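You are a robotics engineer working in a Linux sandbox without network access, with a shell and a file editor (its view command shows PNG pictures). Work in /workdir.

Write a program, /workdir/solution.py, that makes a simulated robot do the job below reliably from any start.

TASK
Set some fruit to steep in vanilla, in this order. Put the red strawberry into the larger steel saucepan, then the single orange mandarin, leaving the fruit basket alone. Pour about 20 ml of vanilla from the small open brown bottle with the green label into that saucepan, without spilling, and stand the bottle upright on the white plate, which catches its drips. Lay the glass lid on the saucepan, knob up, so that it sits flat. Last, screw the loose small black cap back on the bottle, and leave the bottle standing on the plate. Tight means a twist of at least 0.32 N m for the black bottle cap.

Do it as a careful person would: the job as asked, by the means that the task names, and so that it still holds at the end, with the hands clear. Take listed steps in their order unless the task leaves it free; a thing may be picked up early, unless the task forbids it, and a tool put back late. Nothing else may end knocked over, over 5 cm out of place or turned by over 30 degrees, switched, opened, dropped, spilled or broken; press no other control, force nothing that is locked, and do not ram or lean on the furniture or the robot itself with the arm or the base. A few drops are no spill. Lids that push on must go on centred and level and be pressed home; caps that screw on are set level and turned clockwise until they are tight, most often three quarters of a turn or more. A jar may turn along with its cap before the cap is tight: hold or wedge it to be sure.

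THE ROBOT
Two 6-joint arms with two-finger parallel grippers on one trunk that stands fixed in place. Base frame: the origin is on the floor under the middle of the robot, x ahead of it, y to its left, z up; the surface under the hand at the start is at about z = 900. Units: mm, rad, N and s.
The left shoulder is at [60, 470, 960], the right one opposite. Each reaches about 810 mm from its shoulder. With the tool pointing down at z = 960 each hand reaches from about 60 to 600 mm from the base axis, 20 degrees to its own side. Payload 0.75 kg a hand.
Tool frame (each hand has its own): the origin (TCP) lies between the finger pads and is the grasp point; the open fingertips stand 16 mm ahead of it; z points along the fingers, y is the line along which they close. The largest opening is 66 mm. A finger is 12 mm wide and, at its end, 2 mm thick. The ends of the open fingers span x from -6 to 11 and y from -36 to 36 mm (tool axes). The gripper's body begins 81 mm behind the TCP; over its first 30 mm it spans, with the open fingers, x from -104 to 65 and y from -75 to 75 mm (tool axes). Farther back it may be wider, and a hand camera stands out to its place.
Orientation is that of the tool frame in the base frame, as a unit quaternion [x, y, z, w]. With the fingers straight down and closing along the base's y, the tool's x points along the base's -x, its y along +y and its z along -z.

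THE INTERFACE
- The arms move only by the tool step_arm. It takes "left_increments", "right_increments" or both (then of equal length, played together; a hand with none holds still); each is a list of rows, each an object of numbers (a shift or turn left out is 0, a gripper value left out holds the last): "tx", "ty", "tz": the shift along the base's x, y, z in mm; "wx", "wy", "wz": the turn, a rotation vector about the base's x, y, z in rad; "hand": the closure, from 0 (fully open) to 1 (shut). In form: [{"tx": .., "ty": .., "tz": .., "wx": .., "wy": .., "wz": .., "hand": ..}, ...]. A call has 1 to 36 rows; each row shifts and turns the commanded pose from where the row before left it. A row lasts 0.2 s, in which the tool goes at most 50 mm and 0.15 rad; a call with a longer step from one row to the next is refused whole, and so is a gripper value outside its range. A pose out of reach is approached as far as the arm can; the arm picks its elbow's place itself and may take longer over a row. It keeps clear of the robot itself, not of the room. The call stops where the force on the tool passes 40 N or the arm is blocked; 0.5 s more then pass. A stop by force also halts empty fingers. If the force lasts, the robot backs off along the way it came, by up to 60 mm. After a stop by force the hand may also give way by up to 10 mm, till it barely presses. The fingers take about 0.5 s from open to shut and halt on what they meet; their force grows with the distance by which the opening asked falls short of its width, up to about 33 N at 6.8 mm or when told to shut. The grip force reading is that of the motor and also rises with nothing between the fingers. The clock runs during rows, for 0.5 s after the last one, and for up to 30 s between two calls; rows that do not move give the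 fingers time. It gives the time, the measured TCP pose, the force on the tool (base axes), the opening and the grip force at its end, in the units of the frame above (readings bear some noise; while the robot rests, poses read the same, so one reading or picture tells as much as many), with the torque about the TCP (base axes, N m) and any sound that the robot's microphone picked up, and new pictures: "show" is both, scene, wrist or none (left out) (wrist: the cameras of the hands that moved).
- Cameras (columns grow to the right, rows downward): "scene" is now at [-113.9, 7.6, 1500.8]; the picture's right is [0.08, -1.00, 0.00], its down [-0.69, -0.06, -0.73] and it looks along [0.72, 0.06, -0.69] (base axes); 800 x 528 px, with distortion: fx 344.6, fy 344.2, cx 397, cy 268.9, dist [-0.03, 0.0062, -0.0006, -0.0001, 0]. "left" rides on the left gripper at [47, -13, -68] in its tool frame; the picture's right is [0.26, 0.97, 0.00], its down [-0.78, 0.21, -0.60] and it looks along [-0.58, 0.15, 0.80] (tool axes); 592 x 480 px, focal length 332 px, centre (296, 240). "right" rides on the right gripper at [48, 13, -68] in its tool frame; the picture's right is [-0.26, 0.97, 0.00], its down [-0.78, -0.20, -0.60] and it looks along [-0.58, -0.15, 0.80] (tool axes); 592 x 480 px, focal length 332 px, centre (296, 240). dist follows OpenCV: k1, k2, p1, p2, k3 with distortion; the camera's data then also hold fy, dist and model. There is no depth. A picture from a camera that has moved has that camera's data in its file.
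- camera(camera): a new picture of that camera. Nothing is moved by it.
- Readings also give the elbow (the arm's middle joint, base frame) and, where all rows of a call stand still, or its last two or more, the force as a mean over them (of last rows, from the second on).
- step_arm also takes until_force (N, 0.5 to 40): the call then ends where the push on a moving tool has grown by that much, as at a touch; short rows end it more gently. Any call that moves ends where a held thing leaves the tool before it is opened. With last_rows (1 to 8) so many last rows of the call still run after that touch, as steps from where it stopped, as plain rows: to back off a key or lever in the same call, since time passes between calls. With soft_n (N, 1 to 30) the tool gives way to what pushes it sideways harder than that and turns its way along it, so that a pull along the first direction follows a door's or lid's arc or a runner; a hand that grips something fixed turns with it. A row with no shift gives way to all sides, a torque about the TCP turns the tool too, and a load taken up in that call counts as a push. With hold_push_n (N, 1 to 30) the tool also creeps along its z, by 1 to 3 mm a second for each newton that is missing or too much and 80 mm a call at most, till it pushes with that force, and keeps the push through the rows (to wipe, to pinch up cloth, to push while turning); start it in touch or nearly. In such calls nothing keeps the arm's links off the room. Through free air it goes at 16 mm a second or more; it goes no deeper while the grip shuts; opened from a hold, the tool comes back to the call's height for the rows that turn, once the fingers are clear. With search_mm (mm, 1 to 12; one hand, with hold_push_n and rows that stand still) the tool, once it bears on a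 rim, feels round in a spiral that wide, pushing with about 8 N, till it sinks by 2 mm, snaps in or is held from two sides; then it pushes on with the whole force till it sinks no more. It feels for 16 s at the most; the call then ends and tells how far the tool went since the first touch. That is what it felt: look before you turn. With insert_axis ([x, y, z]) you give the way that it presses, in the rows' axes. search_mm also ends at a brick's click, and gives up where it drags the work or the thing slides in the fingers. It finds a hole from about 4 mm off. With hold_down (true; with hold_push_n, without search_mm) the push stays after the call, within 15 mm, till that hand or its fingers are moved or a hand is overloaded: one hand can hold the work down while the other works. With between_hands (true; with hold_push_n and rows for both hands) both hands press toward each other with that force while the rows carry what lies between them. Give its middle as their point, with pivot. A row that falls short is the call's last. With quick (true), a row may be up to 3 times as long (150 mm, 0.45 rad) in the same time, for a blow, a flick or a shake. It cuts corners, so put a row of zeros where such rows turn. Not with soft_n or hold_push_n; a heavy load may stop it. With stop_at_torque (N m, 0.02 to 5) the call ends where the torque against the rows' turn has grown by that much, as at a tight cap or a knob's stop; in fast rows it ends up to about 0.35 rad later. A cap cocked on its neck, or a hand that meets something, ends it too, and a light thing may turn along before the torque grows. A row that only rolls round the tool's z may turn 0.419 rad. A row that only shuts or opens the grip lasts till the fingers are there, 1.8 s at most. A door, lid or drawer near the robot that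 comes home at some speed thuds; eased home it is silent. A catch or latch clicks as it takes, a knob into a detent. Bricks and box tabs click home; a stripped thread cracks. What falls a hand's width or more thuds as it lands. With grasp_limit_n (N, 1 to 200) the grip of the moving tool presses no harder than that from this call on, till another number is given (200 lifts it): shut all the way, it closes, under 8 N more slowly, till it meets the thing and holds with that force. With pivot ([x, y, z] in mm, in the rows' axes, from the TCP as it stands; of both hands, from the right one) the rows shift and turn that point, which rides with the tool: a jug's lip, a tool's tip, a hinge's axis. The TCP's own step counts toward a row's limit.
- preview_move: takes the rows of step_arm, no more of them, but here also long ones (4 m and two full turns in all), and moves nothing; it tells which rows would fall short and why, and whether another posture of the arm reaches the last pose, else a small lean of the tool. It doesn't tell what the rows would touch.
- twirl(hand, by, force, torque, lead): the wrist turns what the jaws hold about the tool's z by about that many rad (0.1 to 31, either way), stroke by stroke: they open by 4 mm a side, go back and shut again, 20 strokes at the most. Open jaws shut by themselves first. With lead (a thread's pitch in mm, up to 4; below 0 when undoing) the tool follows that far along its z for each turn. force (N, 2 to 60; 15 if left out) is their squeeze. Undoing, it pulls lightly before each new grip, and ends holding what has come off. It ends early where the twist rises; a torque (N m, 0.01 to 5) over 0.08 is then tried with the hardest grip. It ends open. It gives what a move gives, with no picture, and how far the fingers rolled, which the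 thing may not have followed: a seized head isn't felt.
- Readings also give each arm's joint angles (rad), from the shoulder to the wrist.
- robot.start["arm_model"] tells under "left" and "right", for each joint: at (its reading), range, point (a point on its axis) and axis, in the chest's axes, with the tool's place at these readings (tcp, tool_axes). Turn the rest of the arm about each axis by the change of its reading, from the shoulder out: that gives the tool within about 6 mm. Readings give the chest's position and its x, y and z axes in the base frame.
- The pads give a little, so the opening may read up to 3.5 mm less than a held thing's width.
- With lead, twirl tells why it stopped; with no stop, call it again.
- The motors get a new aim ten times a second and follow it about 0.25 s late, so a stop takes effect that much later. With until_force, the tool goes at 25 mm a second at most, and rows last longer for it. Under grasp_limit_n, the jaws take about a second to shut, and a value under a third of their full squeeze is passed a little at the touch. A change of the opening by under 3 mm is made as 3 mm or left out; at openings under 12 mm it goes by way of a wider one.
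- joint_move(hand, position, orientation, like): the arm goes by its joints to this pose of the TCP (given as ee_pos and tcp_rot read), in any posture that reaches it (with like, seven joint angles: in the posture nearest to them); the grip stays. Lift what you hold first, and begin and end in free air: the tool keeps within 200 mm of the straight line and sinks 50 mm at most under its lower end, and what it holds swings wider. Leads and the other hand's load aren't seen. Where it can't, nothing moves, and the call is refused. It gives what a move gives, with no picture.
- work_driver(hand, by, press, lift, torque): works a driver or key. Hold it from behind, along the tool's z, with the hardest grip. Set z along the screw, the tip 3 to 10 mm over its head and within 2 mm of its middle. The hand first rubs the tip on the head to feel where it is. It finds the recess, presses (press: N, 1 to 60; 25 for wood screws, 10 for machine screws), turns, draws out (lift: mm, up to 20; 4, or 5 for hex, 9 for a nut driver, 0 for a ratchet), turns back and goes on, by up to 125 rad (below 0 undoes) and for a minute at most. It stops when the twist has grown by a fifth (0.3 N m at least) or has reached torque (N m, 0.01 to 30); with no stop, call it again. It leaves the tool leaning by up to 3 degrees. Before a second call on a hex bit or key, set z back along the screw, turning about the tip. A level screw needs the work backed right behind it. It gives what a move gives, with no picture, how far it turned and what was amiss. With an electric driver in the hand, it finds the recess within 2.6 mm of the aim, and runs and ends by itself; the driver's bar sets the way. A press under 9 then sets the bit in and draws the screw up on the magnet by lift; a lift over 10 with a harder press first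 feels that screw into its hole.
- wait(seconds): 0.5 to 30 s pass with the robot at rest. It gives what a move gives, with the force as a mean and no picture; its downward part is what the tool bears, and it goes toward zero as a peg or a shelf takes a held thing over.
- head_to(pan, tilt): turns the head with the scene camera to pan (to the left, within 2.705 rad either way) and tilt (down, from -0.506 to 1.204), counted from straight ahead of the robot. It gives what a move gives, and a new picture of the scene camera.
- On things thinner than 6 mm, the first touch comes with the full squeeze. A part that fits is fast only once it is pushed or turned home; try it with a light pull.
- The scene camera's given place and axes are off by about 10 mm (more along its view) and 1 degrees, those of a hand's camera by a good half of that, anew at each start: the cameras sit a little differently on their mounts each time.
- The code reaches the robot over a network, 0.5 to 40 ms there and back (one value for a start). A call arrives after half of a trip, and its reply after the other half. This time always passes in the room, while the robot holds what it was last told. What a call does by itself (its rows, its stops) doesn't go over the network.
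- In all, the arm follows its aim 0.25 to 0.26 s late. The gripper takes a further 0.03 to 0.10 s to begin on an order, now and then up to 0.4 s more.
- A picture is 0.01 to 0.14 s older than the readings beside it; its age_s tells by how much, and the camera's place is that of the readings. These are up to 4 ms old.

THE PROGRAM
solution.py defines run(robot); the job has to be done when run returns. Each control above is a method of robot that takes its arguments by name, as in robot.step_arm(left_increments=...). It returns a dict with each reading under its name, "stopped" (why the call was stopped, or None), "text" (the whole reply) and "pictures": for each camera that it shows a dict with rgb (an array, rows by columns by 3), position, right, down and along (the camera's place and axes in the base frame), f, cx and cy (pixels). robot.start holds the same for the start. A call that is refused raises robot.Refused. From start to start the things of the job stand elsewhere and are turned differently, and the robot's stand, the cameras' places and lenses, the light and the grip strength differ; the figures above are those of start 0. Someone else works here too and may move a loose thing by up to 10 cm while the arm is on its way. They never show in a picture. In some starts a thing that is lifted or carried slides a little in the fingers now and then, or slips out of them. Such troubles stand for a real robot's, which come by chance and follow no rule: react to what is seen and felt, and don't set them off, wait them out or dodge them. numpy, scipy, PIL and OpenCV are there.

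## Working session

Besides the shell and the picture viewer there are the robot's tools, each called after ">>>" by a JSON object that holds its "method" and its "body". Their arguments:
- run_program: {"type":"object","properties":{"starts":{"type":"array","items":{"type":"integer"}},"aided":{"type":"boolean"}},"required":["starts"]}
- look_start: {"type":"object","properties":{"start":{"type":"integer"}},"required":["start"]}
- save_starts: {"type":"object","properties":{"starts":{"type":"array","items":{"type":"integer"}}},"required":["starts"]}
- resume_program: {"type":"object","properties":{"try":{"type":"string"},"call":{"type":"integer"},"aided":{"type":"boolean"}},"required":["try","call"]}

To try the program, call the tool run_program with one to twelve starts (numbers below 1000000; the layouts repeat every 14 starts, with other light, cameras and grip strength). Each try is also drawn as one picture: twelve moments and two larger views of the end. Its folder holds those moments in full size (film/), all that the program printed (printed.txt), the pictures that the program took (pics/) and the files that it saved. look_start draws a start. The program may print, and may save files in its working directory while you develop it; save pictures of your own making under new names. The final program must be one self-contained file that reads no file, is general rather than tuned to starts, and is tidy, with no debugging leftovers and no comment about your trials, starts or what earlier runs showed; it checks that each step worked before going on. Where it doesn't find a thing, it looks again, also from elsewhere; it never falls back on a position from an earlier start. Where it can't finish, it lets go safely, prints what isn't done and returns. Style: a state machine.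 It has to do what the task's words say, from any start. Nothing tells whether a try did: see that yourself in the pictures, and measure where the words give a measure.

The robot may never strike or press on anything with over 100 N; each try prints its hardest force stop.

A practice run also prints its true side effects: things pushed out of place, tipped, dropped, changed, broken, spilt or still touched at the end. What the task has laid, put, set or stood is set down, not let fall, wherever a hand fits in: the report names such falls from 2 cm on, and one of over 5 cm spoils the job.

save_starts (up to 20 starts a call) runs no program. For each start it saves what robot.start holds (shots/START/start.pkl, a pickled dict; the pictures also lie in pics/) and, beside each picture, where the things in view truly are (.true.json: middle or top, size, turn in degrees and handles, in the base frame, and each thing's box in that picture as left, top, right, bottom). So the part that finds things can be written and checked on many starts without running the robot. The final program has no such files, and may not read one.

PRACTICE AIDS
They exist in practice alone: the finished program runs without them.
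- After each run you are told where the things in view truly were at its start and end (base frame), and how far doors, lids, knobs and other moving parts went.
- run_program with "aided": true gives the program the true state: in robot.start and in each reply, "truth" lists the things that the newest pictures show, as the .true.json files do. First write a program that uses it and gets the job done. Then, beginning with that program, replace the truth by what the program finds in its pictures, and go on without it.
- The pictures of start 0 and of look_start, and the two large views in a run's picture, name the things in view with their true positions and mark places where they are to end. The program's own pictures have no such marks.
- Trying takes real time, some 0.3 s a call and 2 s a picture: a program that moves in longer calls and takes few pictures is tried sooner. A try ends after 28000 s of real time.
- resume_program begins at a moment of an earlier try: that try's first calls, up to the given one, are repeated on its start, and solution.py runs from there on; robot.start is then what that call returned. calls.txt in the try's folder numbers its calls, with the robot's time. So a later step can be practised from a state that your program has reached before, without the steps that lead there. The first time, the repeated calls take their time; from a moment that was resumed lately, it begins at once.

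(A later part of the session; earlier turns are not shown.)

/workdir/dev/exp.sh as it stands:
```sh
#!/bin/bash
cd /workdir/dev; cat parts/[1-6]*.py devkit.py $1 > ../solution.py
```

```bash
cd /workdir/dev; cat e30.py; echo ------; cat e31.py; echo ------; sed -n '/^class Job/,$p' final_v4.py | sed -n '1,42p;150,290p'
```

```text
def dump_bottle(job,arm):
    side=-INWARD[arm.hand] if INWARD['right']>0 else INWARD[arm.hand]
    y=-1 if arm.hand=='right' else 1
    arm.line(leaned_out(arm.hand,arm.pose.shifted(45*UP)),100)
    job.tip(arm,1 if arm.joints[5]>0 else -1,0,60) if bottle_tilt(arm.pose,arm.held)>0.4 else 0
    q=arm.joints.copy();goal=q.copy();goal[0]=0.12*y
    arm.move(q+np.outer(eased(14),goal-q))
    p=arm.pose;reach=flat_distance(p.p,SHOULDER[arm.hand]);to=p.shifted(-(reach-400)*heading(goal[0])+(1040-p.p[2])*UP) if reach>400 else p
    try: arm.line(to,120)
    except Trouble as t: print(t)
    way=-np.sign(arm.joints[5])
    rolls=np.linspace(0,3.05,60)*way;tl=[np.degrees(bottle_tilt(rolled(arm.pose,r),arm.held)) for r in rolls]
    r=rolls[np.argmin(np.abs(np.array(tl)-117))]
    arm.move(arm.joints+np.outer(np.linspace(0,r,9)[1:],ROLL));job.rig.call('wait',seconds=7)
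    print('dumped at',(arm.pose@arm.held).place([0,0,123]),'tilt %.0f w %.0f'%(np.degrees(bottle_tilt(arm.pose,arm.held)),arm.opening))
def body(job,spy):
    arm=min(job.arms.values(),key=lambda a:a.opening)
    arm.load,arm.held='bottle',GRIPS['bottle'].hold(np.radians(60))
    print(arm.hand,arm.joints,np.degrees(bottle_tilt(arm.pose,arm.held)))
    other=job.arms[OTHER[arm.hand]]
    other.line(leaned_out(other.hand,other.pose.shifted(40*UP)),100)
    q=other.joints.copy();goal=q.copy();goal[0]=0
    other.move(q+np.outer(eased(10),goal-q))
    ups=[(bottle_tilt(rolled(arm.pose,r),arm.held),r) for r in np.linspace(-1.5,1.5,61)]
    arm.line(leaned_out(arm.hand,arm.pose.shifted(20*UP)),100)
    arm.move(arm.joints+np.outer(eased(8)*min(ups)[1],ROLL))
    dump_bottle(job,arm)
------
def dump_bottle(job,arm):
    side=-INWARD[arm.hand] if INWARD['right']>0 else INWARD[arm.hand]
    y=-1 if arm.hand=='right' else 1
    arm.line(leaned_out(arm.hand,arm.pose.shifted(45*UP)),100)
    job.tip(arm,1 if arm.joints[5]>0 else -1,0,60) if bottle_tilt(arm.pose,arm.held)>0.4 else 0
    q=arm.joints.copy();goal=q.copy();goal[0]=0.12*y
    arm.move(q+np.outer(eased(14),goal-q))
    p=arm.pose;reach=flat_distance(p.p,SHOULDER[arm.hand]);to=p.shifted(-(reach-400)*heading(goal[0])+(1040-p.p[2])*UP) if reach>400 else p
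    try: arm.line(to,120)
    except Trouble as t: print(t)
    way=-np.sign(arm.joints[5])
    rolls=np.linspace(0,3.05,60)*way;tl=[np.degrees(bottle_tilt(rolled(arm.pose,r),arm.held)) for r in rolls]
    r=rolls[np.argmin(np.abs(np.array(tl)-117))]
    arm.move(arm.joints+np.outer(np.linspace(0,r,9)[1:],ROLL));job.rig.call('wait',seconds=7)
    print('dumped at',(arm.pose@arm.held).place([0,0,123]),'tilt %.0f w %.0f'%(np.degrees(bottle_tilt(arm.pose,arm.held)),arm.opening))
def body(job,spy):
    room=job.room
    b=at_height(spy.truth[TN['bottle']]['centre'],COUNTER)
    room.places={'bottle':b,'plate':np.array([0,2000.,900])}
    st=plan_grasp(room,'right','bottle');arm=job.arms['right']
    arm.swing(leaned_out('right',st.back.shifted(110*UP)),300);arm.line(st.back,150);arm.settle(st.back,2);arm.line(st.down,100);arm.grip(0)
    arm.load,arm.held='bottle',st.held
    arm.line(leaned_out('right',st.down.shifted(90*UP)),150)
    dump_bottle(job,arm)
------
class Job(Worker):
    """Each state does one step, checks it and names the next state."""

    def __init__(self, robot):
        super().__init__(robot)
        self.fruit = ["strawberry", "mandarin"]     # what has yet to go into the pan
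        self.pan_home = None                        # where the pan stood at first
        self.pulls, self.pan_touched = 0, False
        self.planned_fall = 0.0
        self.onset = None                           # the bottle's tilt at which the vanilla began to run
        self.poured = 0.0                           # ml
        self.done = set()                           # of "calibrated", "seated", "calm" and the STEPS
        self.capper = None                          # the arm that has taken the cap
        self.cap_seat = None                        # the cap's pose, while the fingers are round it on the neck
        self.turned, self.twist = 0.0, 0.0          # how far it has been turned there, and how hard of late
        self.misses = 0                             # how often in a row the fingers have missed it there
        self.side = 1                               # to which side the pouring hand is turned
        self.failures = {}

    def next_state(self):
        """The state that carries on from what is done and what the hands hold."""
        loads = self.loads()
        if not self.room.places:
            return "survey" if "calibrated" in self.done else "calibrate"
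        if self.pan_touched or not loads and self.drawing():
            return "draw_pan"
        if self.fruit:
            return "lower_fruit" if self.fruit[0] in loads else "take_fruit"
        if "stood" not in self.done:
            return "take_bottle" if "bottle" not in loads else "stand_bottle" if "poured" in self.done else "pour"
        if "covered" not in self.done:
            return "lay_lid" if "lid" in loads else "take_lid"
        if "tight" in self.done:
            if "bottle" in loads:
                return "leave_bottle"
            return "inspect" if "left" not in self.done else "done" if "calm" in self.done else "await_calm"
        if "cap" not in loads and "seated" not in self.done:
            return "take_cap"
        if "bottle" not in loads:
            return "hold_bottle"
        return "seat_cap" if "cap" in loads else "return_to_cap" if self.cap_seat is None else "tighten_cap"


    def next_fruit(self):
        self.stowed.add(self.fruit.pop(0))
        self.failures.clear()

    # ---- the vanilla

    def take_bottle(self):
        room, options = self.room, []
        self.seek("bottle")
        self.glance()
        held = GRIPS["bottle"].hold(GRIPS["bottle"].tilts[0])
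        for hand in HANDS:
            for side in (-1, 1):
                pouring = plan_pouring(room, hand, held, side)
                if pouring is not None:
                    like = forearm_roll(hand, pouring.upright)
                    grasp = plan_grasp(room, hand, "bottle", like)
                    options.append((pouring.cost + (grasp.cost if grasp else 10), hand, side, like, grasp))
        if not options:
            raise Trouble("the pan is out of reach")
        _, hand, self.side, like, grasp = min(options, key=lambda option: option[0])
        if grasp is None:
            return self.hand_over("bottle", hand, like)
        self.take("bottle", grasp)

    def pour(self):
        arm, room = self.holder("bottle"), self.room
        watcher = self.arms[OTHER[arm.hand]]
        self.check_hold(arm)
        if arm.held.local(GRIPS["bottle"].pinch)[2] > GRIPS["bottle"].height + 6:
            self.set_down(arm)
            raise Trouble("the bottle has slid down in the fingers")
        pan, held = self.review_pan(arm, "pour"), arm.held
        pouring = plan_pouring(room, arm.hand, held, self.side)
        if pouring is None:
            self.set_down(arm)
            raise Trouble("the pan has moved out of this hand's reach")
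        self.alone(arm.hand)
        self.travel(arm, pouring.pose(0, POUR_RISE))
        swept = np.vstack([arm.bulk()] + [pose.place(arm.skin()) for pose in pouring.poses()])
        floor = np.vstack([pouring.splash, pan + PAN_FLOOR * UP + 60 * radials(FULL_CIRCLE[::6])])
        self.travel(watcher, plan_watch(watcher.hand, pan, floor, swept, pouring.poses()[-2].place(arm.skin())))
        self.confirm_pan(watcher, pan)
        self.check_hold(arm)
        if np.linalg.norm(arm.held.p - held.p) > 5:
            raise Trouble("the bottle has slid in the fingers")
        arm.line(pouring.pose(1.0, POUR_RISE), 70)
        arm.line(pouring.pose(1.0), 40)
        arm.settle(pouring.pose(1.0), within=4)
        self.dose(arm, watcher, pouring.way)
        self.tip(arm, pouring.way, 55, 60)
        self.rig.call("wait", seconds=1.5)
        arm.line(pouring.pose(1.0, POUR_RISE), 40)
        self.tip(arm, pouring.way, 0, 30)

    def confirm_pan(self, watcher, planned):
        pan = self.sight("pan", [self.view(watcher)])
        if pan is None or flat_distance(pan, planned) > 12:
            raise Trouble("the pan has moved")
        return pan

    def tip(self, arm, way, degrees, speed):
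        """Rolls the wrist alone till the bottle is tilted so far, at so many degrees a second."""
        rolls = way * np.linspace(-2.2, 1.8, 101)
        tilts = np.degrees([bottle_tilt(rolled(arm.pose, roll), arm.held) for roll in rolls])
        rising = slice(tilts.argmin(), tilts.argmin() + 55)
        roll = np.interp(degrees, tilts[rising], rolls[rising])
        shares = eased(int(np.degrees(abs(roll)) / (0.2 * speed)) + 1)
        arm.move(arm.joints + np.outer(shares * roll, ROLL))

    def dose(self, arm, watcher, way):
        """Tips the bottle on till drops show in the pan, and then adds dash after dash till the pool is wide enough."""
        def tilt():
            return np.degrees(bottle_tilt(arm.pose, arm.held))

        def dash(degrees):
            """Tips the bottle by so much for a moment, and takes it back so far that nothing runs."""
            arm.roll(way * np.radians(degrees), int(degrees) + 1)
            deepest = tilt()
            self.rig.call("wait", seconds=DASH_SECONDS)
            arm.roll(-way * np.radians(TILT_BACK), 3)
            return deepest

        def look(pause=0.0):
            if pause:
                self.rig.call("wait", seconds=pause)
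            self.feel_hold(arm)
            lookout.hide(np.split((arm.pose @ arm.held).place(load_skin("bottle")), 2) + arm.parts()[:4])
            picture = watcher.picture()
            return picture

        self.tip(arm, way, DRY_TILT - 5, 18)
        dry = [self.view(watcher)]
        for _ in range(2):
            arm.roll(way * np.radians(DRY_TILT - tilt()) * len(dry) / 2, 3)
            dry.append(watcher.picture())
        lookout, seen = Lookout(dry, self.room.places["pan"]), []
        # In a pan that is wet already, the pool tells less than the tilt.
        most = 5.5 if self.onset is None else 3.5
        while self.onset is None:
            if tilt() > LAST_TILT or len(seen) > 2 * (LAST_TILT - DRY_TILT) / TILT_STEP:
                raise Trouble("no vanilla comes from the bottle")
            arm.roll(way * np.radians(TILT_STEP))
            seen.append((tilt(), lookout.specks(look())))
            if seen[-1][1] > SURE_SPECKS:
                self.onset = next(angle for angle, area in seen[-3:] if area > FIRST_SPECKS)
        ahead = self.onset + FIRST_DASH - tilt()
        for _ in range(int((LAST_TILT - DRY_TILT) / TILT_STEP)):
            deepest = dash(ahead)
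            pictures = [look(0.5) for _ in range(7)]
            share = np.mean([lookout.pool(picture) for picture in pictures])
            if share < 0.04 and max(map(lookout.specks, pictures)) < WET_SPECKS:
                self.onset = deepest - 1.5
            self.poured = amount(share, deepest - self.onset)
            if self.poured > ENOUGH_ML or deepest > self.onset + most:
                return self.done.add("poured")
            if deepest > LAST_TILT:
                break
            ahead = TILT_BACK + np.clip((WANTED_ML - self.poured) / ML_PER_DEGREE, 0.3, 0.9)
        raise Trouble("no vanilla comes from the bottle")

    def stand_bottle(self):
        arm = self.holder("bottle")
        self.seek("plate", OTHER[arm.hand])
        self.sight("cap", [self.view(self.arms[OTHER[arm.hand]])])
        self.alone(arm.hand)
        self.glance()
        stance = plan_standing(self.room, arm.hand, arm.held, arm.joints[3])
        if stance is None:
            raise Trouble("there is no room for the bottle on the plate")
        self.put(arm, stance)
        if not self.room.on_plate(self.room.places["bottle"]):
            raise Trouble("the bottle does not stand on the plate")
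        self.done.add("stood")

    # ---- the lid

    def take_lid(self):
        room, options = self.room, []
        self.seek("lid")
```

```bash
cd /workdir; for s in 132 138; do echo == $s; sed -n '200,300p' runs/063_start$s/calls.txt | awk '{printf "%s:%s:%s ", $1,$2,$4}'; echo; ls runs/063_start$s/pics | grep png | awk -F_ '$1>235' | tr '\n' ' '; echo; done; ls runs | grep -E '^05[1-4]' | tr '\n' ' '
```

```text
== 132
200:281.4:camera 201:282.3:step_arm 202:282.3:camera 203:283.2:step_arm 204:283.3:camera 205:284.2:step_arm 206:284.2:camera 207:285.1:step_arm 208:285.1:camera 209:286.1:step_arm 210:286.1:camera 211:287.0:step_arm 212:287.0:camera 213:288.0:step_arm 214:288.0:camera 215:288.9:step_arm 216:288.9:camera 217:289.8:step_arm 218:289.8:camera 219:290.8:step_arm 220:290.8:camera 221:291.7:step_arm 222:291.7:camera 223:292.9:step_arm 224:294.4:wait 225:295.7:step_arm 226:296.7:wait 227:296.7:camera 228:297.7:wait 229:297.7:camera 230:298.7:wait 231:298.7:camera 232:299.7:wait 233:299.7:camera 234:300.8:wait 235:300.8:camera 236:301.8:wait 237:301.8:camera 238:302.8:wait 239:302.8:camera 240:304.6:step_arm 241:306.1:wait 242:307.5:step_arm 243:308.5:wait 244:308.5:camera 245:309.5:wait 246:309.5:camera 247:310.5:wait 248:310.5:camera 249:311.5:wait 250:311.5:camera 251:312.5:wait 252:312.5:camera 253:313.6:wait 254:313.6:camera 255:314.6:wait 256:314.6:camera 257:316.4:step_arm 258:317.9:wait 259:319.2:step_arm 260:320.3:wait 261:320.3:camera 262:321.3:wait 263:321.3:camera 264:322.3:wait 265:322.3:camera 266:323.3:wait 267:323.3:camera 268:324.3:wait 269:324.3:camera 270:325.4:wait 271:325.4:camera 272:326.4:wait 273:326.4:camera 274:328.6:step_arm 275:330.6:wait 276:331.8:step_arm 277:334.9:step_arm 278:341.2:step_arm 279:341.2:camera 280:341.7:camera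 281:345.3:step_arm 282:345.3:camera 283:349.7:step_arm 284:349.7:camera 285:350.9:step_arm 286:352.3:step_arm 287:353.8:step_arm 288:355.5:step_arm 289:355.5:camera 290:356.9:step_arm 291:359.7:step_arm 292:363.6:step_arm 293:365.5:step_arm 294:365.5:camera 295:366.0:camera 296:368.7:step_arm 297:368.7:camera 298:370.5:step_arm 299:371.9:step_arm 300:371.9:camera 
236_left.png 239_left.png 241_left.png 243_left.png 245_left.png 247_left.png 249_left.png 254_left.png 256_left.png 258_left.png 260_left.png 262_left.png 264_left.png 267_left.png 272_left.png 274_left.png 276_left.png 278_left.png 280_left.png 282_left.png 284_left.png 290_left.png 292_left.png 294_left.png 296_left.png 298_left.png 300_left.png 302_left.png 309_left.png 310_left.png 312_scene.png 314_right.png 319_right.png 325_left.png 326_scene.png 328_left.png 331_left.png 335_left.png 336_scene.png 340_right.png 342_right.png 350_right.png 352_right.png 354_right.png 357_right.png 360_left.png 361_scene.png 363_left.png 367_left.png 371_left.png 375_right.png 377_right.png 379_right.png 383_right.png 387_right.png 392_left.png 394_left.png 395_left.png 398_left.png 400_left.png 438_left.png 441_left.png 443_left.png 445_left.png 
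== 138
200:284.4:wait 201:285.8:step_arm 202:286.8:wait 203:286.8:camera 204:287.8:wait 205:287.8:camera 206:288.9:wait 207:288.9:camera 208:289.9:wait 209:289.9:camera 210:290.9:wait 211:290.9:camera 212:292.0:wait 213:292.0:camera 214:293.0:wait 215:293.0:camera 216:294.9:step_arm 217:296.4:wait 218:297.7:step_arm 219:298.7:wait 220:298.8:camera 221:299.8:wait 222:299.8:camera 223:300.8:wait 224:300.8:camera 225:301.9:wait 226:301.9:camera 227:302.9:wait 228:302.9:camera 229:303.9:wait 230:303.9:camera 231:305.0:wait 232:305.0:camera 233:306.8:step_arm 234:308.3:wait 235:309.7:step_arm 236:310.7:wait 237:310.7:camera 238:311.7:wait 239:311.7:camera 240:312.8:wait 241:312.8:camera 242:313.8:wait 243:313.8:camera 244:314.8:wait 245:314.9:camera 246:315.9:wait 247:315.9:camera 248:316.9:wait 249:316.9:camera 250:318.8:step_arm 251:320.8:wait 252:322.5:step_arm 253:325.6:step_arm 254:332.0:step_arm 255:332.0:camera 256:332.4:camera 257:336.4:step_arm 258:336.4:camera 259:340.3:step_arm 260:340.3:camera 261:341.8:step_arm 262:343.1:step_arm 263:345.0:step_arm 264:346.8:step_arm 265:346.8:camera 266:348.2:step_arm 267:350.9:step_arm 268:354.7:step_arm 269:356.6:step_arm 270:356.6:camera 271:357.1:camera 272:361.4:step_arm 273:361.4:camera 274:363.0:step_arm 275:364.0:step_arm 276:365.3:step_arm 277:365.3:camera 278:366.6:step_arm 279:368.1:step_arm 280:370.6:step_arm 281:371.9:step_arm 282:373.4:step_arm 283:375.8:step_arm 284:379.7:step_arm 285:379.7:camera 286:380.1:camera 287:382.2:step_arm 288:386.3:step_arm 289:386.4:camera 290:388.0:step_arm 291:389.3:step_arm 292:389.4:camera 293:390.6:step_arm 294:391.5:step_arm 295:393.1:step_arm 296:395.6:step_arm 297:395.6:camera 298:395.7:camera 299:398.1:step_arm 300:399.1:step_arm 
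236_left.png 238_left.png 240_left.png 242_left.png 247_left.png 250_left.png 252_left.png 254_left.png 256_left.png 258_left.png 260_left.png 265_left.png 267_left.png 269_left.png 271_left.png 273_left.png 276_left.png 278_left.png 284_left.png 285_left.png 288_scene.png 290_right.png 295_right.png 301_left.png 302_scene.png 304_left.png 308_left.png 317_left.png 318_scene.png 321_left.png 324_left.png 329_left.png 330_scene.png 334_right.png 336_right.png 341_right.png 344_right.png 347_right.png 350_left.png 351_scene.png 353_left.png 356_left.png 359_left.png 363_right.png 365_right.png 367_right.png 370_right.png 373_right.png 377_left.png 380_left.png 381_left.png 388_left.png 391_left.png 393_left.png 437_left.png 440_left.png 443_left.png 445_left.png 
051_start106 051_start107 052_start106 053_start106 053_start107 054_start107 
```

```bash
cd /workdir; cd dev; ./exp.sh e30.py
```

```text
(no output)
```

>>> {"method": "resume_program", "body": {"try": "063_start138", "call": 250, "aided": true}}

```text
start 138: the program ran to its end; ended at 349 s after 9 calls; force stops 0; side effects: vanilla bottle tipped; spilled 57 ml or g; vanilla bottle is still touched; something was spilt; picture: runs/064_start138/film.png
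truly, at the start (base frame, mm): strawberry middle [413.0, -210.0, 922.0], turned -156.0 degrees; saucepan middle [693.0, 30.0, 949.0], turned 0.0 degrees; mandarin middle [551.0, 203.0, 923.0], turned 80.0 degrees; vanilla extract bottle middle [480.0, -210.0, 962.0], turned 73.0 degrees; side plate middle [371.0, -1.0, 910.0], turned 94.0 degrees; saucepan lid middle [376.0, 243.0, 929.0], turned -4.0 degrees; silicone spatula middle [430.0, 500.0, 906.0], turned -90.0 degrees; hob power key middle [644.0, 505.0, 903.0], slid to -0.0 (shut 0.0, open 2.0); ramekin middle [650.0, -410.0, 923.0], turned -90.0 degrees; hob plus key middle [644.0, 542.0, 903.0], slid to -0.0 (shut 0.0, open 2.0); hob minus key middle [644.0, 570.0, 903.0], slid to -0.0 (shut 0.0, open 2.0); back right ring key middle [644.0, 607.0, 903.0], slid to -0.0 (shut 0.0, open 2.0)
truly, at the end (base frame, mm): strawberry middle [609.0, 56.0, 921.0], turned 108.0 degrees; saucepan middle [655.0, 44.0, 949.0], turned -4.0 degrees; mandarin middle [561.0, 91.0, 928.0], turned 98.0 degrees; vanilla extract bottle middle [432.0, -610.0, 1055.0], turned -120.0 degrees; side plate middle [371.0, -1.0, 910.0], turned 94.0 degrees; saucepan lid middle [376.0, 243.0, 929.0], turned -4.0 degrees; hob power key middle [644.0, 505.0, 903.0], slid to -0.0 (shut 0.0, open 2.0); hob plus key middle [644.0, 542.0, 903.0], slid to -0.0 (shut 0.0, open 2.0); hob minus key middle [644.0, 570.0, 903.0], slid to -0.0 (shut 0.0, open 2.0); back right ring key middle [644.0, 607.0, 903.0], slid to -0.0 (shut 0.0, open 2.0); ramekin middle [650.0, -410.0, 923.0], turned -90.0 degrees; front right ring key middle [644.0, 633.0, 903.0], slid to -0.0 (shut 0.0, open 2.0); silicone spatula middle [430.0, 500.0, 906.0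], turned -90.0 degrees; mixer cord middle [780.0, 534.0, 909.0]; tea towel middle [520.0, -928.0, 903.0], its own corners [[345.0, -826.0, 901.0], [348.0, -831.0, 903.0], [354.0, -829.0, 904.0], [359.0, -829.0, 906.0]], 26% lying open; back left ring key middle [644.0, 659.0, 903.0], slid to -0.0 (shut 0.0, open 2.0)
truly, parts that move: hob power key slides from 0 (shut) to 2 (open) mm: -0 at the start, -0 to -0 on the way, -0 at the end; hob plus key slides from 0 (shut) to 2 (open) mm: -0 at the start, -0 to -0 on the way, -0 at the end; hob minus key slides from 0 (shut) to 2 (open) mm: -0 at the start, -0 to -0 on the way, -0 at the end; back right ring key slides from 0 (shut) to 2 (open) mm: -0 at the start, -0 to -0 on the way, -0 at the end; top baking drawer slides from 0 (shut) to 380 (open) mm: 0 at the start, 0 to 0 on the way, 0 at the end; front right ring key slides from 0 (shut) to 2 (open) mm: -0 at the start, -0 to -0 on the way, -0 at the end; back left ring key slides from 0 (shut) to 2 (open) mm: -0 at the start, -0 to -0 on the way, -0 at the end; dial turns from 0 (shut) to 355 (open) degrees: 0 at the start, 0 to 0 on the way, 0 at the end
right [ 0.8  0.6  1.1 -1.5  0.5  0.6] 53.964292756901685
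dumped at [ 426.5 -546.8 1020. ] tilt 117 w 47
sim 349 s, real 345 s
```

>>> {"method": "resume_program", "body": {"try": "063_start132", "call": 274, "aided": true}}

```text
start 132: the program ran to its end; ended at 361 s after 10 calls; force stops 2, the hardest at 40 N; side effects: vanilla bottle tipped; spilled 43 ml or g; vanilla bottle is still touched; something was spilt; picture: runs/065_start132/film.png
truly, at the start (base frame, mm): strawberry middle [356.0, -222.0, 922.0], turned -83.0 degrees; saucepan middle [693.0, 80.0, 949.0], turned 0.0 degrees; mandarin middle [555.0, 316.0, 923.0], turned -46.0 degrees; vanilla extract bottle middle [525.0, -216.0, 962.0], turned 75.0 degrees; side plate middle [360.0, 42.0, 910.0], turned 92.0 degrees; saucepan lid middle [387.0, 278.0, 929.0], turned -170.0 degrees; silicone spatula middle [430.0, 550.0, 906.0], turned -90.0 degrees; hob power key middle [644.0, 555.0, 903.0], slid to -0.0 (shut 0.0, open 2.0); ramekin middle [650.0, -360.0, 923.0], turned -90.0 degrees; hob plus key middle [644.0, 592.0, 903.0], slid to -0.0 (shut 0.0, open 2.0); top baking drawer middle [495.0, 415.0, 756.0], slid to 0.0 (shut 0.0, open 380.0); black bottle cap middle [358.0, 94.0, 914.0], turned 92.0 degrees
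truly, at the end (base frame, mm): strawberry middle [594.0, 59.0, 921.0], turned -28.0 degrees; saucepan middle [665.0, 112.0, 949.0], turned -1.0 degrees; mandarin middle [544.0, 131.0, 928.0], turned 93.0 degrees; vanilla extract bottle middle [427.0, -626.0, 1048.0], turned -155.0 degrees; side plate middle [360.0, 42.0, 910.0], turned 92.0 degrees; saucepan lid middle [387.0, 278.0, 929.0], turned -170.0 degrees; tea towel middle [520.0, -878.0, 903.0], its own corners [[345.0, -776.0, 901.0], [348.0, -781.0, 903.0], [354.0, -779.0, 904.0], [359.0, -779.0, 906.0]], 26% lying open; hob power key middle [644.0, 555.0, 903.0], slid to -0.0 (shut 0.0, open 2.0); hob plus key middle [644.0, 592.0, 903.0], slid to -0.0 (shut 0.0, open 2.0); silicone spatula middle [430.0, 550.0, 906.0], turned -90.0 degrees; hob minus key middle [644.0, 620.0, 903.0], slid to -0.0 (shut 0.0, open 2.0); measuring cup middle [704.0, 303.0, 928.0], turned -125.0 degrees; back right ring key middle [644.0, 657.0, 903.0], slid to -0.0 (shut 0.0, open 2.0); front right ring key middle [644.0, 683.0, 903.0], slid to -0.0 (shut 0.0, open 2.0); mixer cord middle [780.0, 584.0, 909.0]; back left ring key middle [644.0, 709.0, 903.0], slid to -0.0 (shut 0.0, open 2.0)
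truly, parts that move: hob power key slides from 0 (shut) to 2 (open) mm: -0 at the start, -0 to -0 on the way, -0 at the end; hob plus key slides from 0 (shut) to 2 (open) mm: -0 at the start, -0 to -0 on the way, -0 at the end; top baking drawer slides from 0 (shut) to 380 (open) mm: 0 at the start, 0 to 0 on the way, 0 at the end; hob minus key slides from 0 (shut) to 2 (open) mm: -0 at the start, -0 to -0 on the way, -0 at the end; back right ring key slides from 0 (shut) to 2 (open) mm: -0 at the start, -0 to -0 on the way, -0 at the end; dial turns from 0 (shut) to 355 (open) degrees: 0 at the start, 0 to 0 on the way, 0 at the end; front right ring key slides from 0 (shut) to 2 (open) mm: -0 at the start, -0 to -0 on the way, -0 at the end; second baking drawer slides from 0 (shut) to 380 (open) mm: 0 at the start, 0 to 0 on the way, 0 at the end
right [ 0.9  0.9  0.7 -1.2  0.5  0.2] 58.70698631829246
dumped at [ 438.5 -547.4 1024.5] tilt 117 w 47
sim 361 s, real 218 s
```

```bash
cd /workdir/dev; ./exp.sh e31.py
```

```text
(no output)
```

>>> {"method": "run_program", "body": {"starts": [132,138], "aided": true}}

```text
start 132: the program ran to its end; ended at 30 s after 10 calls; force stops 0; side effects: vanilla bottle tipped; spilled 58 ml or g; vanilla bottle is still touched; something was spilt; picture: runs/066_start132/film.png
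truly, at the start (base frame, mm): strawberry middle [356.0, -222.0, 922.0], turned -83.0 degrees; saucepan middle [693.0, 80.0, 949.0], turned 0.0 degrees; mandarin middle [555.0, 316.0, 923.0], turned -46.0 degrees; vanilla extract bottle middle [525.0, -216.0, 962.0], turned 75.0 degrees; side plate middle [360.0, 42.0, 910.0], turned 92.0 degrees; saucepan lid middle [387.0, 278.0, 929.0], turned -170.0 degrees; silicone spatula middle [430.0, 550.0, 906.0], turned -90.0 degrees; hob power key middle [644.0, 555.0, 903.0], slid to -0.0 (shut 0.0, open 2.0); ramekin middle [650.0, -360.0, 923.0], turned -90.0 degrees; hob plus key middle [644.0, 592.0, 903.0], slid to -0.0 (shut 0.0, open 2.0); top baking drawer middle [495.0, 415.0, 756.0], slid to 0.0 (shut 0.0, open 380.0); black bottle cap middle [358.0, 94.0, 914.0], turned 92.0 degrees
truly, at the end (base frame, mm): strawberry middle [356.0, -222.0, 922.0], turned -83.0 degrees; saucepan middle [693.0, 80.0, 949.0], turned 0.0 degrees; mandarin middle [555.0, 316.0, 923.0], turned -46.0 degrees; vanilla extract bottle middle [408.0, -664.0, 1029.0], turned 157.0 degrees; side plate middle [360.0, 42.0, 910.0], turned 92.0 degrees; saucepan lid middle [387.0, 278.0, 929.0], turned -170.0 degrees; tea towel middle [520.0, -878.0, 903.0], its own corners [[345.0, -776.0, 901.0], [348.0, -781.0, 903.0], [354.0, -779.0, 904.0], [359.0, -779.0, 906.0]], 26% lying open; silicone spatula middle [430.0, 550.0, 906.0], turned -90.0 degrees; ramekin middle [650.0, -360.0, 923.0], turned -90.0 degrees; hob power key middle [644.0, 555.0, 903.0], slid to -0.0 (shut 0.0, open 2.0); hob plus key middle [644.0, 592.0, 903.0], slid to -0.0 (shut 0.0, open 2.0); top baking drawer middle [495.0, 415.0, 756.0], slid to 0.0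 (shut 0.0, open 380.0); black bottle cap middle [358.0, 94.0, 914.0], turned 92.0 degrees; kitchen scale tare button middle [744.0, -955.0, 919.0], slid to -0.0 (shut 0.0, open 2.0)
truly, parts that move: hob power key slides from 0 (shut) to 2 (open) mm: -0 at the start, -0 to -0 on the way, -0 at the end; hob plus key slides from 0 (shut) to 2 (open) mm: -0 at the start, -0 to -0 on the way, -0 at the end; top baking drawer slides from 0 (shut) to 380 (open) mm: 0 at the start, 0 to 0 on the way, 0 at the end; dial turns from 0 (shut) to 355 (open) degrees: 0 at the start, 0 to 0 on the way, 0 at the end; kitchen scale tare button slides from 0 (shut) to 2 (open) mm: -0 at the start, -0 to -0 on the way, -0 at the end
dumped at [ 433.2 -621.  1012. ] tilt 116 w 46
sim 30 s, real 71 s

start 138: the program ran to its end; ended at 31 s after 11 calls; force stops 0; side effects: vanilla bottle tipped; spilled 74 ml or g; vanilla bottle is still touched; something was spilt; picture: runs/066_start138/film.png
truly, at the start (base frame, mm): strawberry middle [413.0, -210.0, 922.0], turned -156.0 degrees; saucepan middle [693.0, 30.0, 949.0], turned 0.0 degrees; mandarin middle [551.0, 203.0, 923.0], turned 80.0 degrees; vanilla extract bottle middle [480.0, -210.0, 962.0], turned 73.0 degrees; side plate middle [371.0, -1.0, 910.0], turned 94.0 degrees; saucepan lid middle [376.0, 243.0, 929.0], turned -4.0 degrees; silicone spatula middle [430.0, 500.0, 906.0], turned -90.0 degrees; hob power key middle [644.0, 505.0, 903.0], slid to -0.0 (shut 0.0, open 2.0); ramekin middle [650.0, -410.0, 923.0], turned -90.0 degrees; hob plus key middle [644.0, 542.0, 903.0], slid to -0.0 (shut 0.0, open 2.0); hob minus key middle [644.0, 570.0, 903.0], slid to -0.0 (shut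 0.0, open 2.0); back right ring key middle [644.0, 607.0, 903.0], slid to -0.0 (shut 0.0, open 2.0)
truly, at the end (base frame, mm): strawberry middle [413.0, -210.0, 922.0], turned -156.0 degrees; saucepan middle [693.0, 30.0, 949.0], turned 0.0 degrees; mandarin middle [551.0, 203.0, 923.0], turned 80.0 degrees; vanilla extract bottle middle [413.0, -672.0, 1043.0], turned 142.0 degrees; side plate middle [371.0, -1.0, 910.0], turned 94.0 degrees; saucepan lid middle [376.0, 243.0, 929.0], turned -4.0 degrees; silicone spatula middle [430.0, 500.0, 906.0], turned -90.0 degrees; tea towel middle [520.0, -928.0, 903.0], its own corners [[345.0, -826.0, 901.0], [348.0, -831.0, 903.0], [354.0, -829.0, 904.0], [359.0, -829.0, 906.0]], 26% lying open; ramekin middle [650.0, -410.0, 923.0], turned -90.0 degrees; hob power key middle [644.0, 505.0, 903.0], slid to -0.0 (shut 0.0, open 2.0); hob plus key middle [644.0, 542.0, 903.0], slid to -0.0 (shut 0.0, open 2.0); hob minus key middle [644.0, 570.0, 903.0], slid to -0.0 (shut 0.0, open 2.0)
truly, parts that move: hob power key slides from 0 (shut) to 2 (open) mm: -0 at the start, -0 to -0 on the way, -0 at the end; hob plus key slides from 0 (shut) to 2 (open) mm: -0 at the start, -0 to -0 on the way, -0 at the end; hob minus key slides from 0 (shut) to 2 (open) mm: -0 at the start, -0 to -0 on the way, -0 at the end; back right ring key slides from 0 (shut) to 2 (open) mm: -0 at the start, -0 to -0 on the way, -0 at the end; dial turns from 0 (shut) to 355 (open) degrees: 0 at the start, 0 to 0 on the way, 0 at the end; kitchen scale tare button slides from 0 (shut) to 2 (open) mm: -0 at the start, -0 to -0 on the way, -0 at the end
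dumped at [ 442.3 -624.9 1012.3] tilt 116 w 46
sim 31 s, real 68 s
```

```bash
cd /workdir; cp dev/final_v4.py solution.py; cmp solution.py runs/063_start130/solution.py && echo restored
```

```text
restored
```

```bash
cd /workdir; grep -h 'poured est' runs/061_start*/printed.txt; grep -n 'ENOUGH_ML\b\|WANTED_ML\|ML_PER_DEGREE\|FIRST_DASH\|DASH_SECONDS\|MOST_WAITS\|TILT_BACK' dev/parts/*.py | head -30; grep -n 'def amount' -A8 dev/parts/57_gauge.py; grep -ih 'dash\|pool' runs/061_start*/log.txt | head -60; sed -n '/def await_calm/,/def recover/p' dev/final_v4.py
```

```text
poured est 20.3 onset 84.2
poured est 23.4 onset 84.9
poured est 22.2 onset 83.3
poured est 19.1 onset 85.3
poured est 18.1 onset 87.9
poured est 21.1 onset 88.1
poured est 21.8 onset 87.0
poured est 19.5 onset 84.8
poured est 21.6 onset 88.0
poured est 21.0 onset 83.6
dev/parts/57_gauge.py:7:WANTED_ML, ENOUGH_ML = 20.0, 18.0
dev/parts/57_gauge.py:8:ML_PER_DEGREE = 10.0                  # the most that the bottle gives as it is tipped on
dev/parts/57_gauge.py:10:FIRST_DASH, TILT_BACK = 2.3, 4.0      # degrees past the first drops, and back after each dash
dev/parts/57_gauge.py:11:DASH_SECONDS = 1.0
dev/parts/65_states.py:9:ATTEMPTS, MOST_STEPS, MOST_WAITS = 5, 90, 150
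dev/parts/65_states.py:257:            self.rig.call("wait", seconds=DASH_SECONDS)
dev/parts/65_states.py:258:            arm.roll(-way * np.radians(TILT_BACK), 3)
dev/parts/65_states.py:286:        ahead = self.onset + FIRST_DASH - tilt()
dev/parts/65_states.py:295:            if self.poured > ENOUGH_ML or deepest > self.onset + most:
dev/parts/65_states.py:299:            ahead = TILT_BACK + np.clip((WANTED_ML - self.poured) / ML_PER_DEGREE, 0.3, 0.9)
dev/parts/65_states.py:583:        for _ in range(MOST_WAITS):
20:def amount(share, degrees):
21-    """The ml in the pan, by the share of its floor that the pool covers and the tilt past the first drops."""
22-    return 21 * np.sqrt(share) + 1.5 * degrees
23-
24-
25-def lightness(picture):
26-    return np.log(cv2.GaussianBlur(picture.grey, (0, 0), 0.7) + 12)
27-
28-
[162 277]   pouring tilt 77.0 stains 0 pool 0.00 ([585.0, -21.0, 1063.0], 76)
[164 278]   pouring tilt 77.2 stains 0 pool 0.01 ([585.0, -21.0, 1063.0], 77)
[166 279]   pouring tilt 77.6 stains 0 pool 0.00 ([585.0, -21.0, 1063.0], 77)
[168 280]   pouring tilt 77.6 stains 1 pool 0.00 ([585.0, -21.0, 1063.0], 77)
[170 281]   pouring tilt 78.1 stains 0 pool 0.00 ([585.0, -21.0, 1062.0], 77)
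[172 282]   pouring tilt 78.4 stains 1 pool 0.00 ([585.0, -21.0, 1062.0], 78)
[174 283]   pouring tilt 79.1 stains 1 pool 0.01 ([585.0, -21.0, 1061.0], 78)
[176 284]   pouring tilt 79.1 stains 0 pool 0.00 ([585.0, -21.0, 1061.0], 78)
[178 285]   pouring tilt 79.7 stains 1 pool 0.00 ([585.0, -22.0, 1060.0], 79)
[180 286]   pouring tilt 79.7 stains 1 pool 0.00 ([584.0, -21.0, 1060.0], 79)
[182 287]   pouring tilt 80.2 stains 0 pool 0.01 ([584.0, -21.0, 1059.0], 80)
[184 288]   pouring tilt 80.4 stains 0 pool 0.00 ([584.0, -21.0, 1058.0], 80)
[186 290]   pouring tilt 81.1 stains 0 pool 0.00 ([584.0, -21.0, 1059.0], 80)
[188 290]   pouring tilt 81.3 stains 1 pool 0.00 ([584.0, -21.0, 1058.0], 81)
[190 292]   pouring tilt 81.5 stains 3 pool 0.00 ([584.0, -21.0, 1058.0], 81)
[192 293]   pouring tilt 81.9 stains 1 pool 0.01 ([584.0, -21.0, 1058.0], 81)
[194 294]   pouring tilt 82.5 stains 5 pool 0.01 ([585.0, -21.0, 1059.0], 82)
[196 295]   pouring tilt 82.8 stains 5 pool 0.00 ([585.0, -21.0, 1059.0], 82)
[198 296]   pouring tilt 83.1 stains 5 pool 0.00 ([585.0, -21.0, 1059.0], 82)
[200 297]   pouring tilt 83.5 stains 9 pool 0.00 ([584.0, -21.0, 1057.0], 83)
[202 298]   pouring tilt 83.5 stains 61 pool 0.00 ([584.0, -21.0, 1057.0], 83)
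[204 299]   pouring tilt 84.2 stains 107 pool 0.00 ([584.0, -21.0, 1057.0], 83)
[206 300]   pouring tilt 84.2 stains 110 pool 0.00 ([584.0, -21.0, 1057.0], 83)
[208 301]   pouring tilt 84.7 stains 120 pool 0.00 ([584.0, -21.0, 1057.0], 84)
[210 302]   pouring tilt 85.1 stains 256 pool 0.01 ([585.0, -21.0, 1057.0], 84)
[215 307]   pouring tilt 83.1 stains 503 pool 0.20 ([585.0, -21.0, 1058.0], 83)
[217 308]   pouring tilt 83.1 stains 530 pool 0.19 ([585.0, -21.0, 1058.0], 83)
[219 310]   pouring tilt 83.1 stains 506 pool 0.20 ([585.0, -21.0, 1058.0], 83)
[221 311]   pouring tilt 83.1 stains 530 pool 0.19 ([585.0, -21.0, 1058.0], 83)
[223 312]   pouring tilt 83.1 stains 514 pool 0.20 ([585.0, -21.0, 1058.0], 83)
[225 313]   pouring tilt 83.1 stains 511 pool 0.20 ([585.0, -21.0, 1058.0], 83)
[227 314]   pouring tilt 83.1 stains 493 pool 0.20 ([585.0, -21.0, 1058.0], 83)
[232 320]   pouring tilt 83.8 stains 455 pool 0.38 ([585.0, -21.0, 1056.0], 83)
[234 321]   pouring tilt 83.8 stains 472 pool 0.35 ([585.0, -21.0, 1056.0], 83)
[236 322]   pouring tilt 83.8 stains 360 pool 0.36 ([585.0, -22.0, 1056.0], 83)
[238 323]   pouring tilt 83.8 stains 365 pool 0.36 ([585.0, -22.0, 1056.0], 83)
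[240 324]   pouring tilt 83.8 stains 352 pool 0.36 ([585.0, -22.0, 1056.0], 83)
[242 326]   pouring tilt 83.8 stains 340 pool 0.36 ([585.0, -22.0, 1056.0], 83)
[244 327]   pouring tilt 83.8 stains 316 pool 0.36 ([585.0, -22.0, 1056.0], 83)
[249 333]   pouring tilt 84.0 stains 1083 pool 0.28 ([584.0, -22.0, 1055.0], 83)
[251 334]   pouring tilt 84.0 stains 1034 pool 0.43 ([584.0, -22.0, 1055.0], 83)
[253 335]   pouring tilt 83.9 stains 1159 pool 0.35 ([584.0, -22.0, 1055.0], 83)
[255 336]   pouring tilt 83.9 stains 1286 pool 0.44 ([585.0, -22.0, 1055.0], 83)
[257 337]   pouring tilt 83.9 stains 1239 pool 0.38 ([585.0, -22.0, 1055.0], 83)
[259 338]   pouring tilt 83.9 stains 1365 pool 0.39 ([585.0, -22.0, 1055.0], 83)
[261 339]   pouring tilt 83.9 stains 1335 pool 0.28 ([585.0, -22.0, 1055.0], 83)
[266 345]   pouring tilt 84.1 stains 1396 pool 0.27 ([585.0, -22.0, 1055.0], 84)
[268 346]   pouring tilt 84.1 stains 1375 pool 0.27 ([585.0, -22.0, 1055.0], 83)
[270 348]   pouring tilt 84.1 stains 1387 pool 0.27 ([585.0, -22.0, 1055.0], 83)
[272 349]   pouring tilt 84.1 stains 1392 pool 0.27 ([585.0, -22.0, 1055.0], 83)
[274 350]   pouring tilt 84.2 stains 1400 pool 0.27 ([585.0, -22.0, 1055.0], 83)
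[276 351]   pouring tilt 84.2 stains 1391 pool 0.27 ([585.0, -22.0, 1055.0], 83)
[278 352]   pouring tilt 84.2 stains 1343 pool 0.27 ([585.0, -22.0, 1055.0], 83)
[283 358]   pouring tilt 84.2 stains 752 pool 0.38 ([585.0, -22.0, 1056.0], 84)
[285 359]   pouring tilt 84.2 stains 937 pool 0.38 ([585.0, -22.0, 1056.0], 84)
[287 360]   pouring tilt 84.2 stains 906 pool 0.54 ([585.0, -22.0, 1056.0], 84)
[289 361]   pouring tilt 84.2 stains 1044 pool 0.54 ([585.0, -22.0, 1056.0], 84)
[291 362]   pouring tilt 84.2 stains 683 pool 0.53 ([585.0, -22.0, 1056.0], 84)
[293 364]   pouring tilt 84.2 stains 1115 pool 0.57 ([585.0, -22.0, 1056.0], 84)
[295 365]   pouring tilt 84.2 stains 915 pool 0.52 ([585.0, -22.0, 1056.0], 84)
    def await_calm(self):
        """Watches through the lid till the fruit, which the vanilla may have set adrift, lies still."""
        pan = self.room.places["pan"]
        arm = self.alone(min(HANDS, key=lambda hand: flat_distance(pan, SHOULDER[hand])))
        self.travel(arm, overhead(arm.hand, pan))
        self.rig.call("wait", seconds=2)
        picture, all_still, fruit_still = self.view(arm), 0, 0
        for _ in range(MOST_WAITS):
            lookout = Lookout([picture], pan)
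            self.rig.call("wait", seconds=3)
            picture = arm.picture()
            all_still = all_still + 1 if lookout.all_still(picture) else 0
            fruit_still = fruit_still + 1 if lookout.fruit_still(picture) else 0
            if all_still >= 2 or fruit_still >= 10:
                break
        self.done.add("calm")

    # ---- when a step has not worked

    def recover(self):
```

```bash
cd /workdir/dev; sed -i 's/return 21 \* np.sqrt(share) + 1.5 \* degrees/return 19.5 * np.sqrt(share) + 1.4 * degrees/' parts/57_gauge.py; python final.py; cp ../solution.py final_v5.py; diff final_v4.py final_v5.py; python -m py_compile final_v5.py && echo ok
```

```text
unused: []
undefined: []
2616 lines; too long: []
1582c1582
<     return 21 * np.sqrt(share) + 1.5 * degrees
---
>     return 19.5 * np.sqrt(share) + 1.4 * degrees
ok
```

>>> {"method": "run_program", "body": {"starts": [133], "aided": true}}

```text
start 133: the program ran to its end; ended at 618 s after 441 calls; force stops 0; side effects: strawberry was dropped, not set down; strawberry was let fall 12 cm into its place; picture: runs/067_start133/film.png
truly, at the start (base frame, mm): strawberry middle [330.0, -232.0, 922.0], turned 114.0 degrees; saucepan middle [698.0, 15.0, 949.0], turned -1.0 degrees; mandarin middle [556.0, 245.0, 923.0], turned 94.0 degrees; vanilla extract bottle middle [470.0, -316.0, 962.0], turned 145.0 degrees; side plate middle [377.0, -18.0, 910.0], turned 177.0 degrees; saucepan lid middle [400.0, 228.0, 929.0], turned -4.0 degrees; silicone spatula middle [430.0, 500.0, 906.0], turned -90.0 degrees; black bottle cap middle [325.0, -15.0, 914.0], turned 177.0 degrees
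truly, at the end (base frame, mm): strawberry middle [625.0, 47.0, 921.0], turned 86.0 degrees; saucepan middle [657.0, 26.0, 949.0], turned -7.0 degrees; mandarin middle [543.0, -1.0, 928.0], turned -44.0 degrees; vanilla extract bottle middle [377.0, -17.0, 968.0], turned 167.0 degrees; side plate middle [376.0, -19.0, 910.0], turned 177.0 degrees; saucepan lid middle [576.0, 35.0, 1016.0], turned -103.0 degrees; silicone spatula middle [430.0, 500.0, 906.0], turned -90.0 degrees; ramekin middle [650.0, -410.0, 923.0], turned -90.0 degrees; hob plus key middle [644.0, 542.0, 903.0], slid to -0.0 (shut 0.0, open 2.0); black bottle cap middle [377.0, -17.0, 1025.0], turned -172.0 degrees; top baking drawer middle [495.0, 365.0, 756.0], slid to 0.0 (shut 0.0, open 380.0); front right ring key middle [644.0, 633.0, 903.0], slid to -0.0 (shut 0.0, open 2.0); whisk middle [730.0, -290.0, 927.0], turned 3.0 degrees
truly, parts that move: hob power key slides from 0 (shut) to 2 (open) mm: -0 at the start, -0 to -0 on the way, -0 at the end; hob plus key slides from 0 (shut) to 2 (open) mm: -0 at the start, -0 to -0 on the way, -0 at the end; hob minus key slides from 0 (shut) to 2 (open) mm: -0 at the start, -0 to -0 on the way, -0 at the end; top baking drawer slides from 0 (shut) to 380 (open) mm: 0 at the start, 0 to 0 on the way, 0 at the end; front right ring key slides from 0 (shut) to 2 (open) mm: -0 at the start, -0 to -0 on the way, -0 at the end; dial turns from 0 (shut) to 355 (open) degrees: 0 at the start, 0 to 0 on the way, 0 at the end; front left ring key slides from 0 (shut) to 2 (open) mm: -0 at the start, -0 to -0 on the way, -0 at the end; back right ring key slides from 0 (shut) to 2 (open) mm: -0 at the start, -0 to -0 on the way, -0 at the end
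lower_fruit: the left arm was stopped: stopped in row 13 (left hand): the held thing left the tool; the commanded pose is now the measured one
pour: the bottle has slid down in the fingers
Done, with about 20 ml poured.
```

```bash
cd /workdir; cmp solution.py dev/final_v5.py && echo v5; python - <<'E'
import glob,os
for r in ['058','062','063','067']:
    out=[]
    for d in sorted(glob.glob(f'runs/{r}_*')):
        t=[os.path.getmtime(f) for f in glob.glob(d+'/**/*',recursive=True) if os.path.isfile(f)]
        last=open(d+'/calls.txt').read().split('\n')[-2].split()[1]
        out.append('%s:%.0fmin/%ss'%(d[-3:],(max(t)-min(t))/60,last))
    print(r,*out)
E
```

```text
v5
058 110:29970879min/641.1s 111:29970887min/659.4s 112:29970878min/606.8s 113:29970881min/579.6s 114:29970888min/631.6s 115:29970878min/644.0s 116:29970886min/628.3s 117:29970890min/670.1s 118:29970882min/586.9s 119:29970890min/725.5s
062 120:29971014min/631.8s 121:29971126min/1707.4s 122:29971005min/620.9s 123:29971010min/697.9s 124:29971003min/629.1s 125:29971011min/615.0s 126:29971007min/648.5s 127:29971010min/618.6s 128:29971000min/524.5s 129:29971019min/656.2s
063 130:29971192min/710.2s 131:29971172min/566.1s 132:29971168min/577.7s 133:29971148min/355.4s 134:29971169min/575.8s 135:29971175min/638.7s 136:29971180min/666.7s 137:29971188min/596.7s 138:29971172min/604.4s 139:29971169min/580.9s
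067 133:29971277min/617.5s
```

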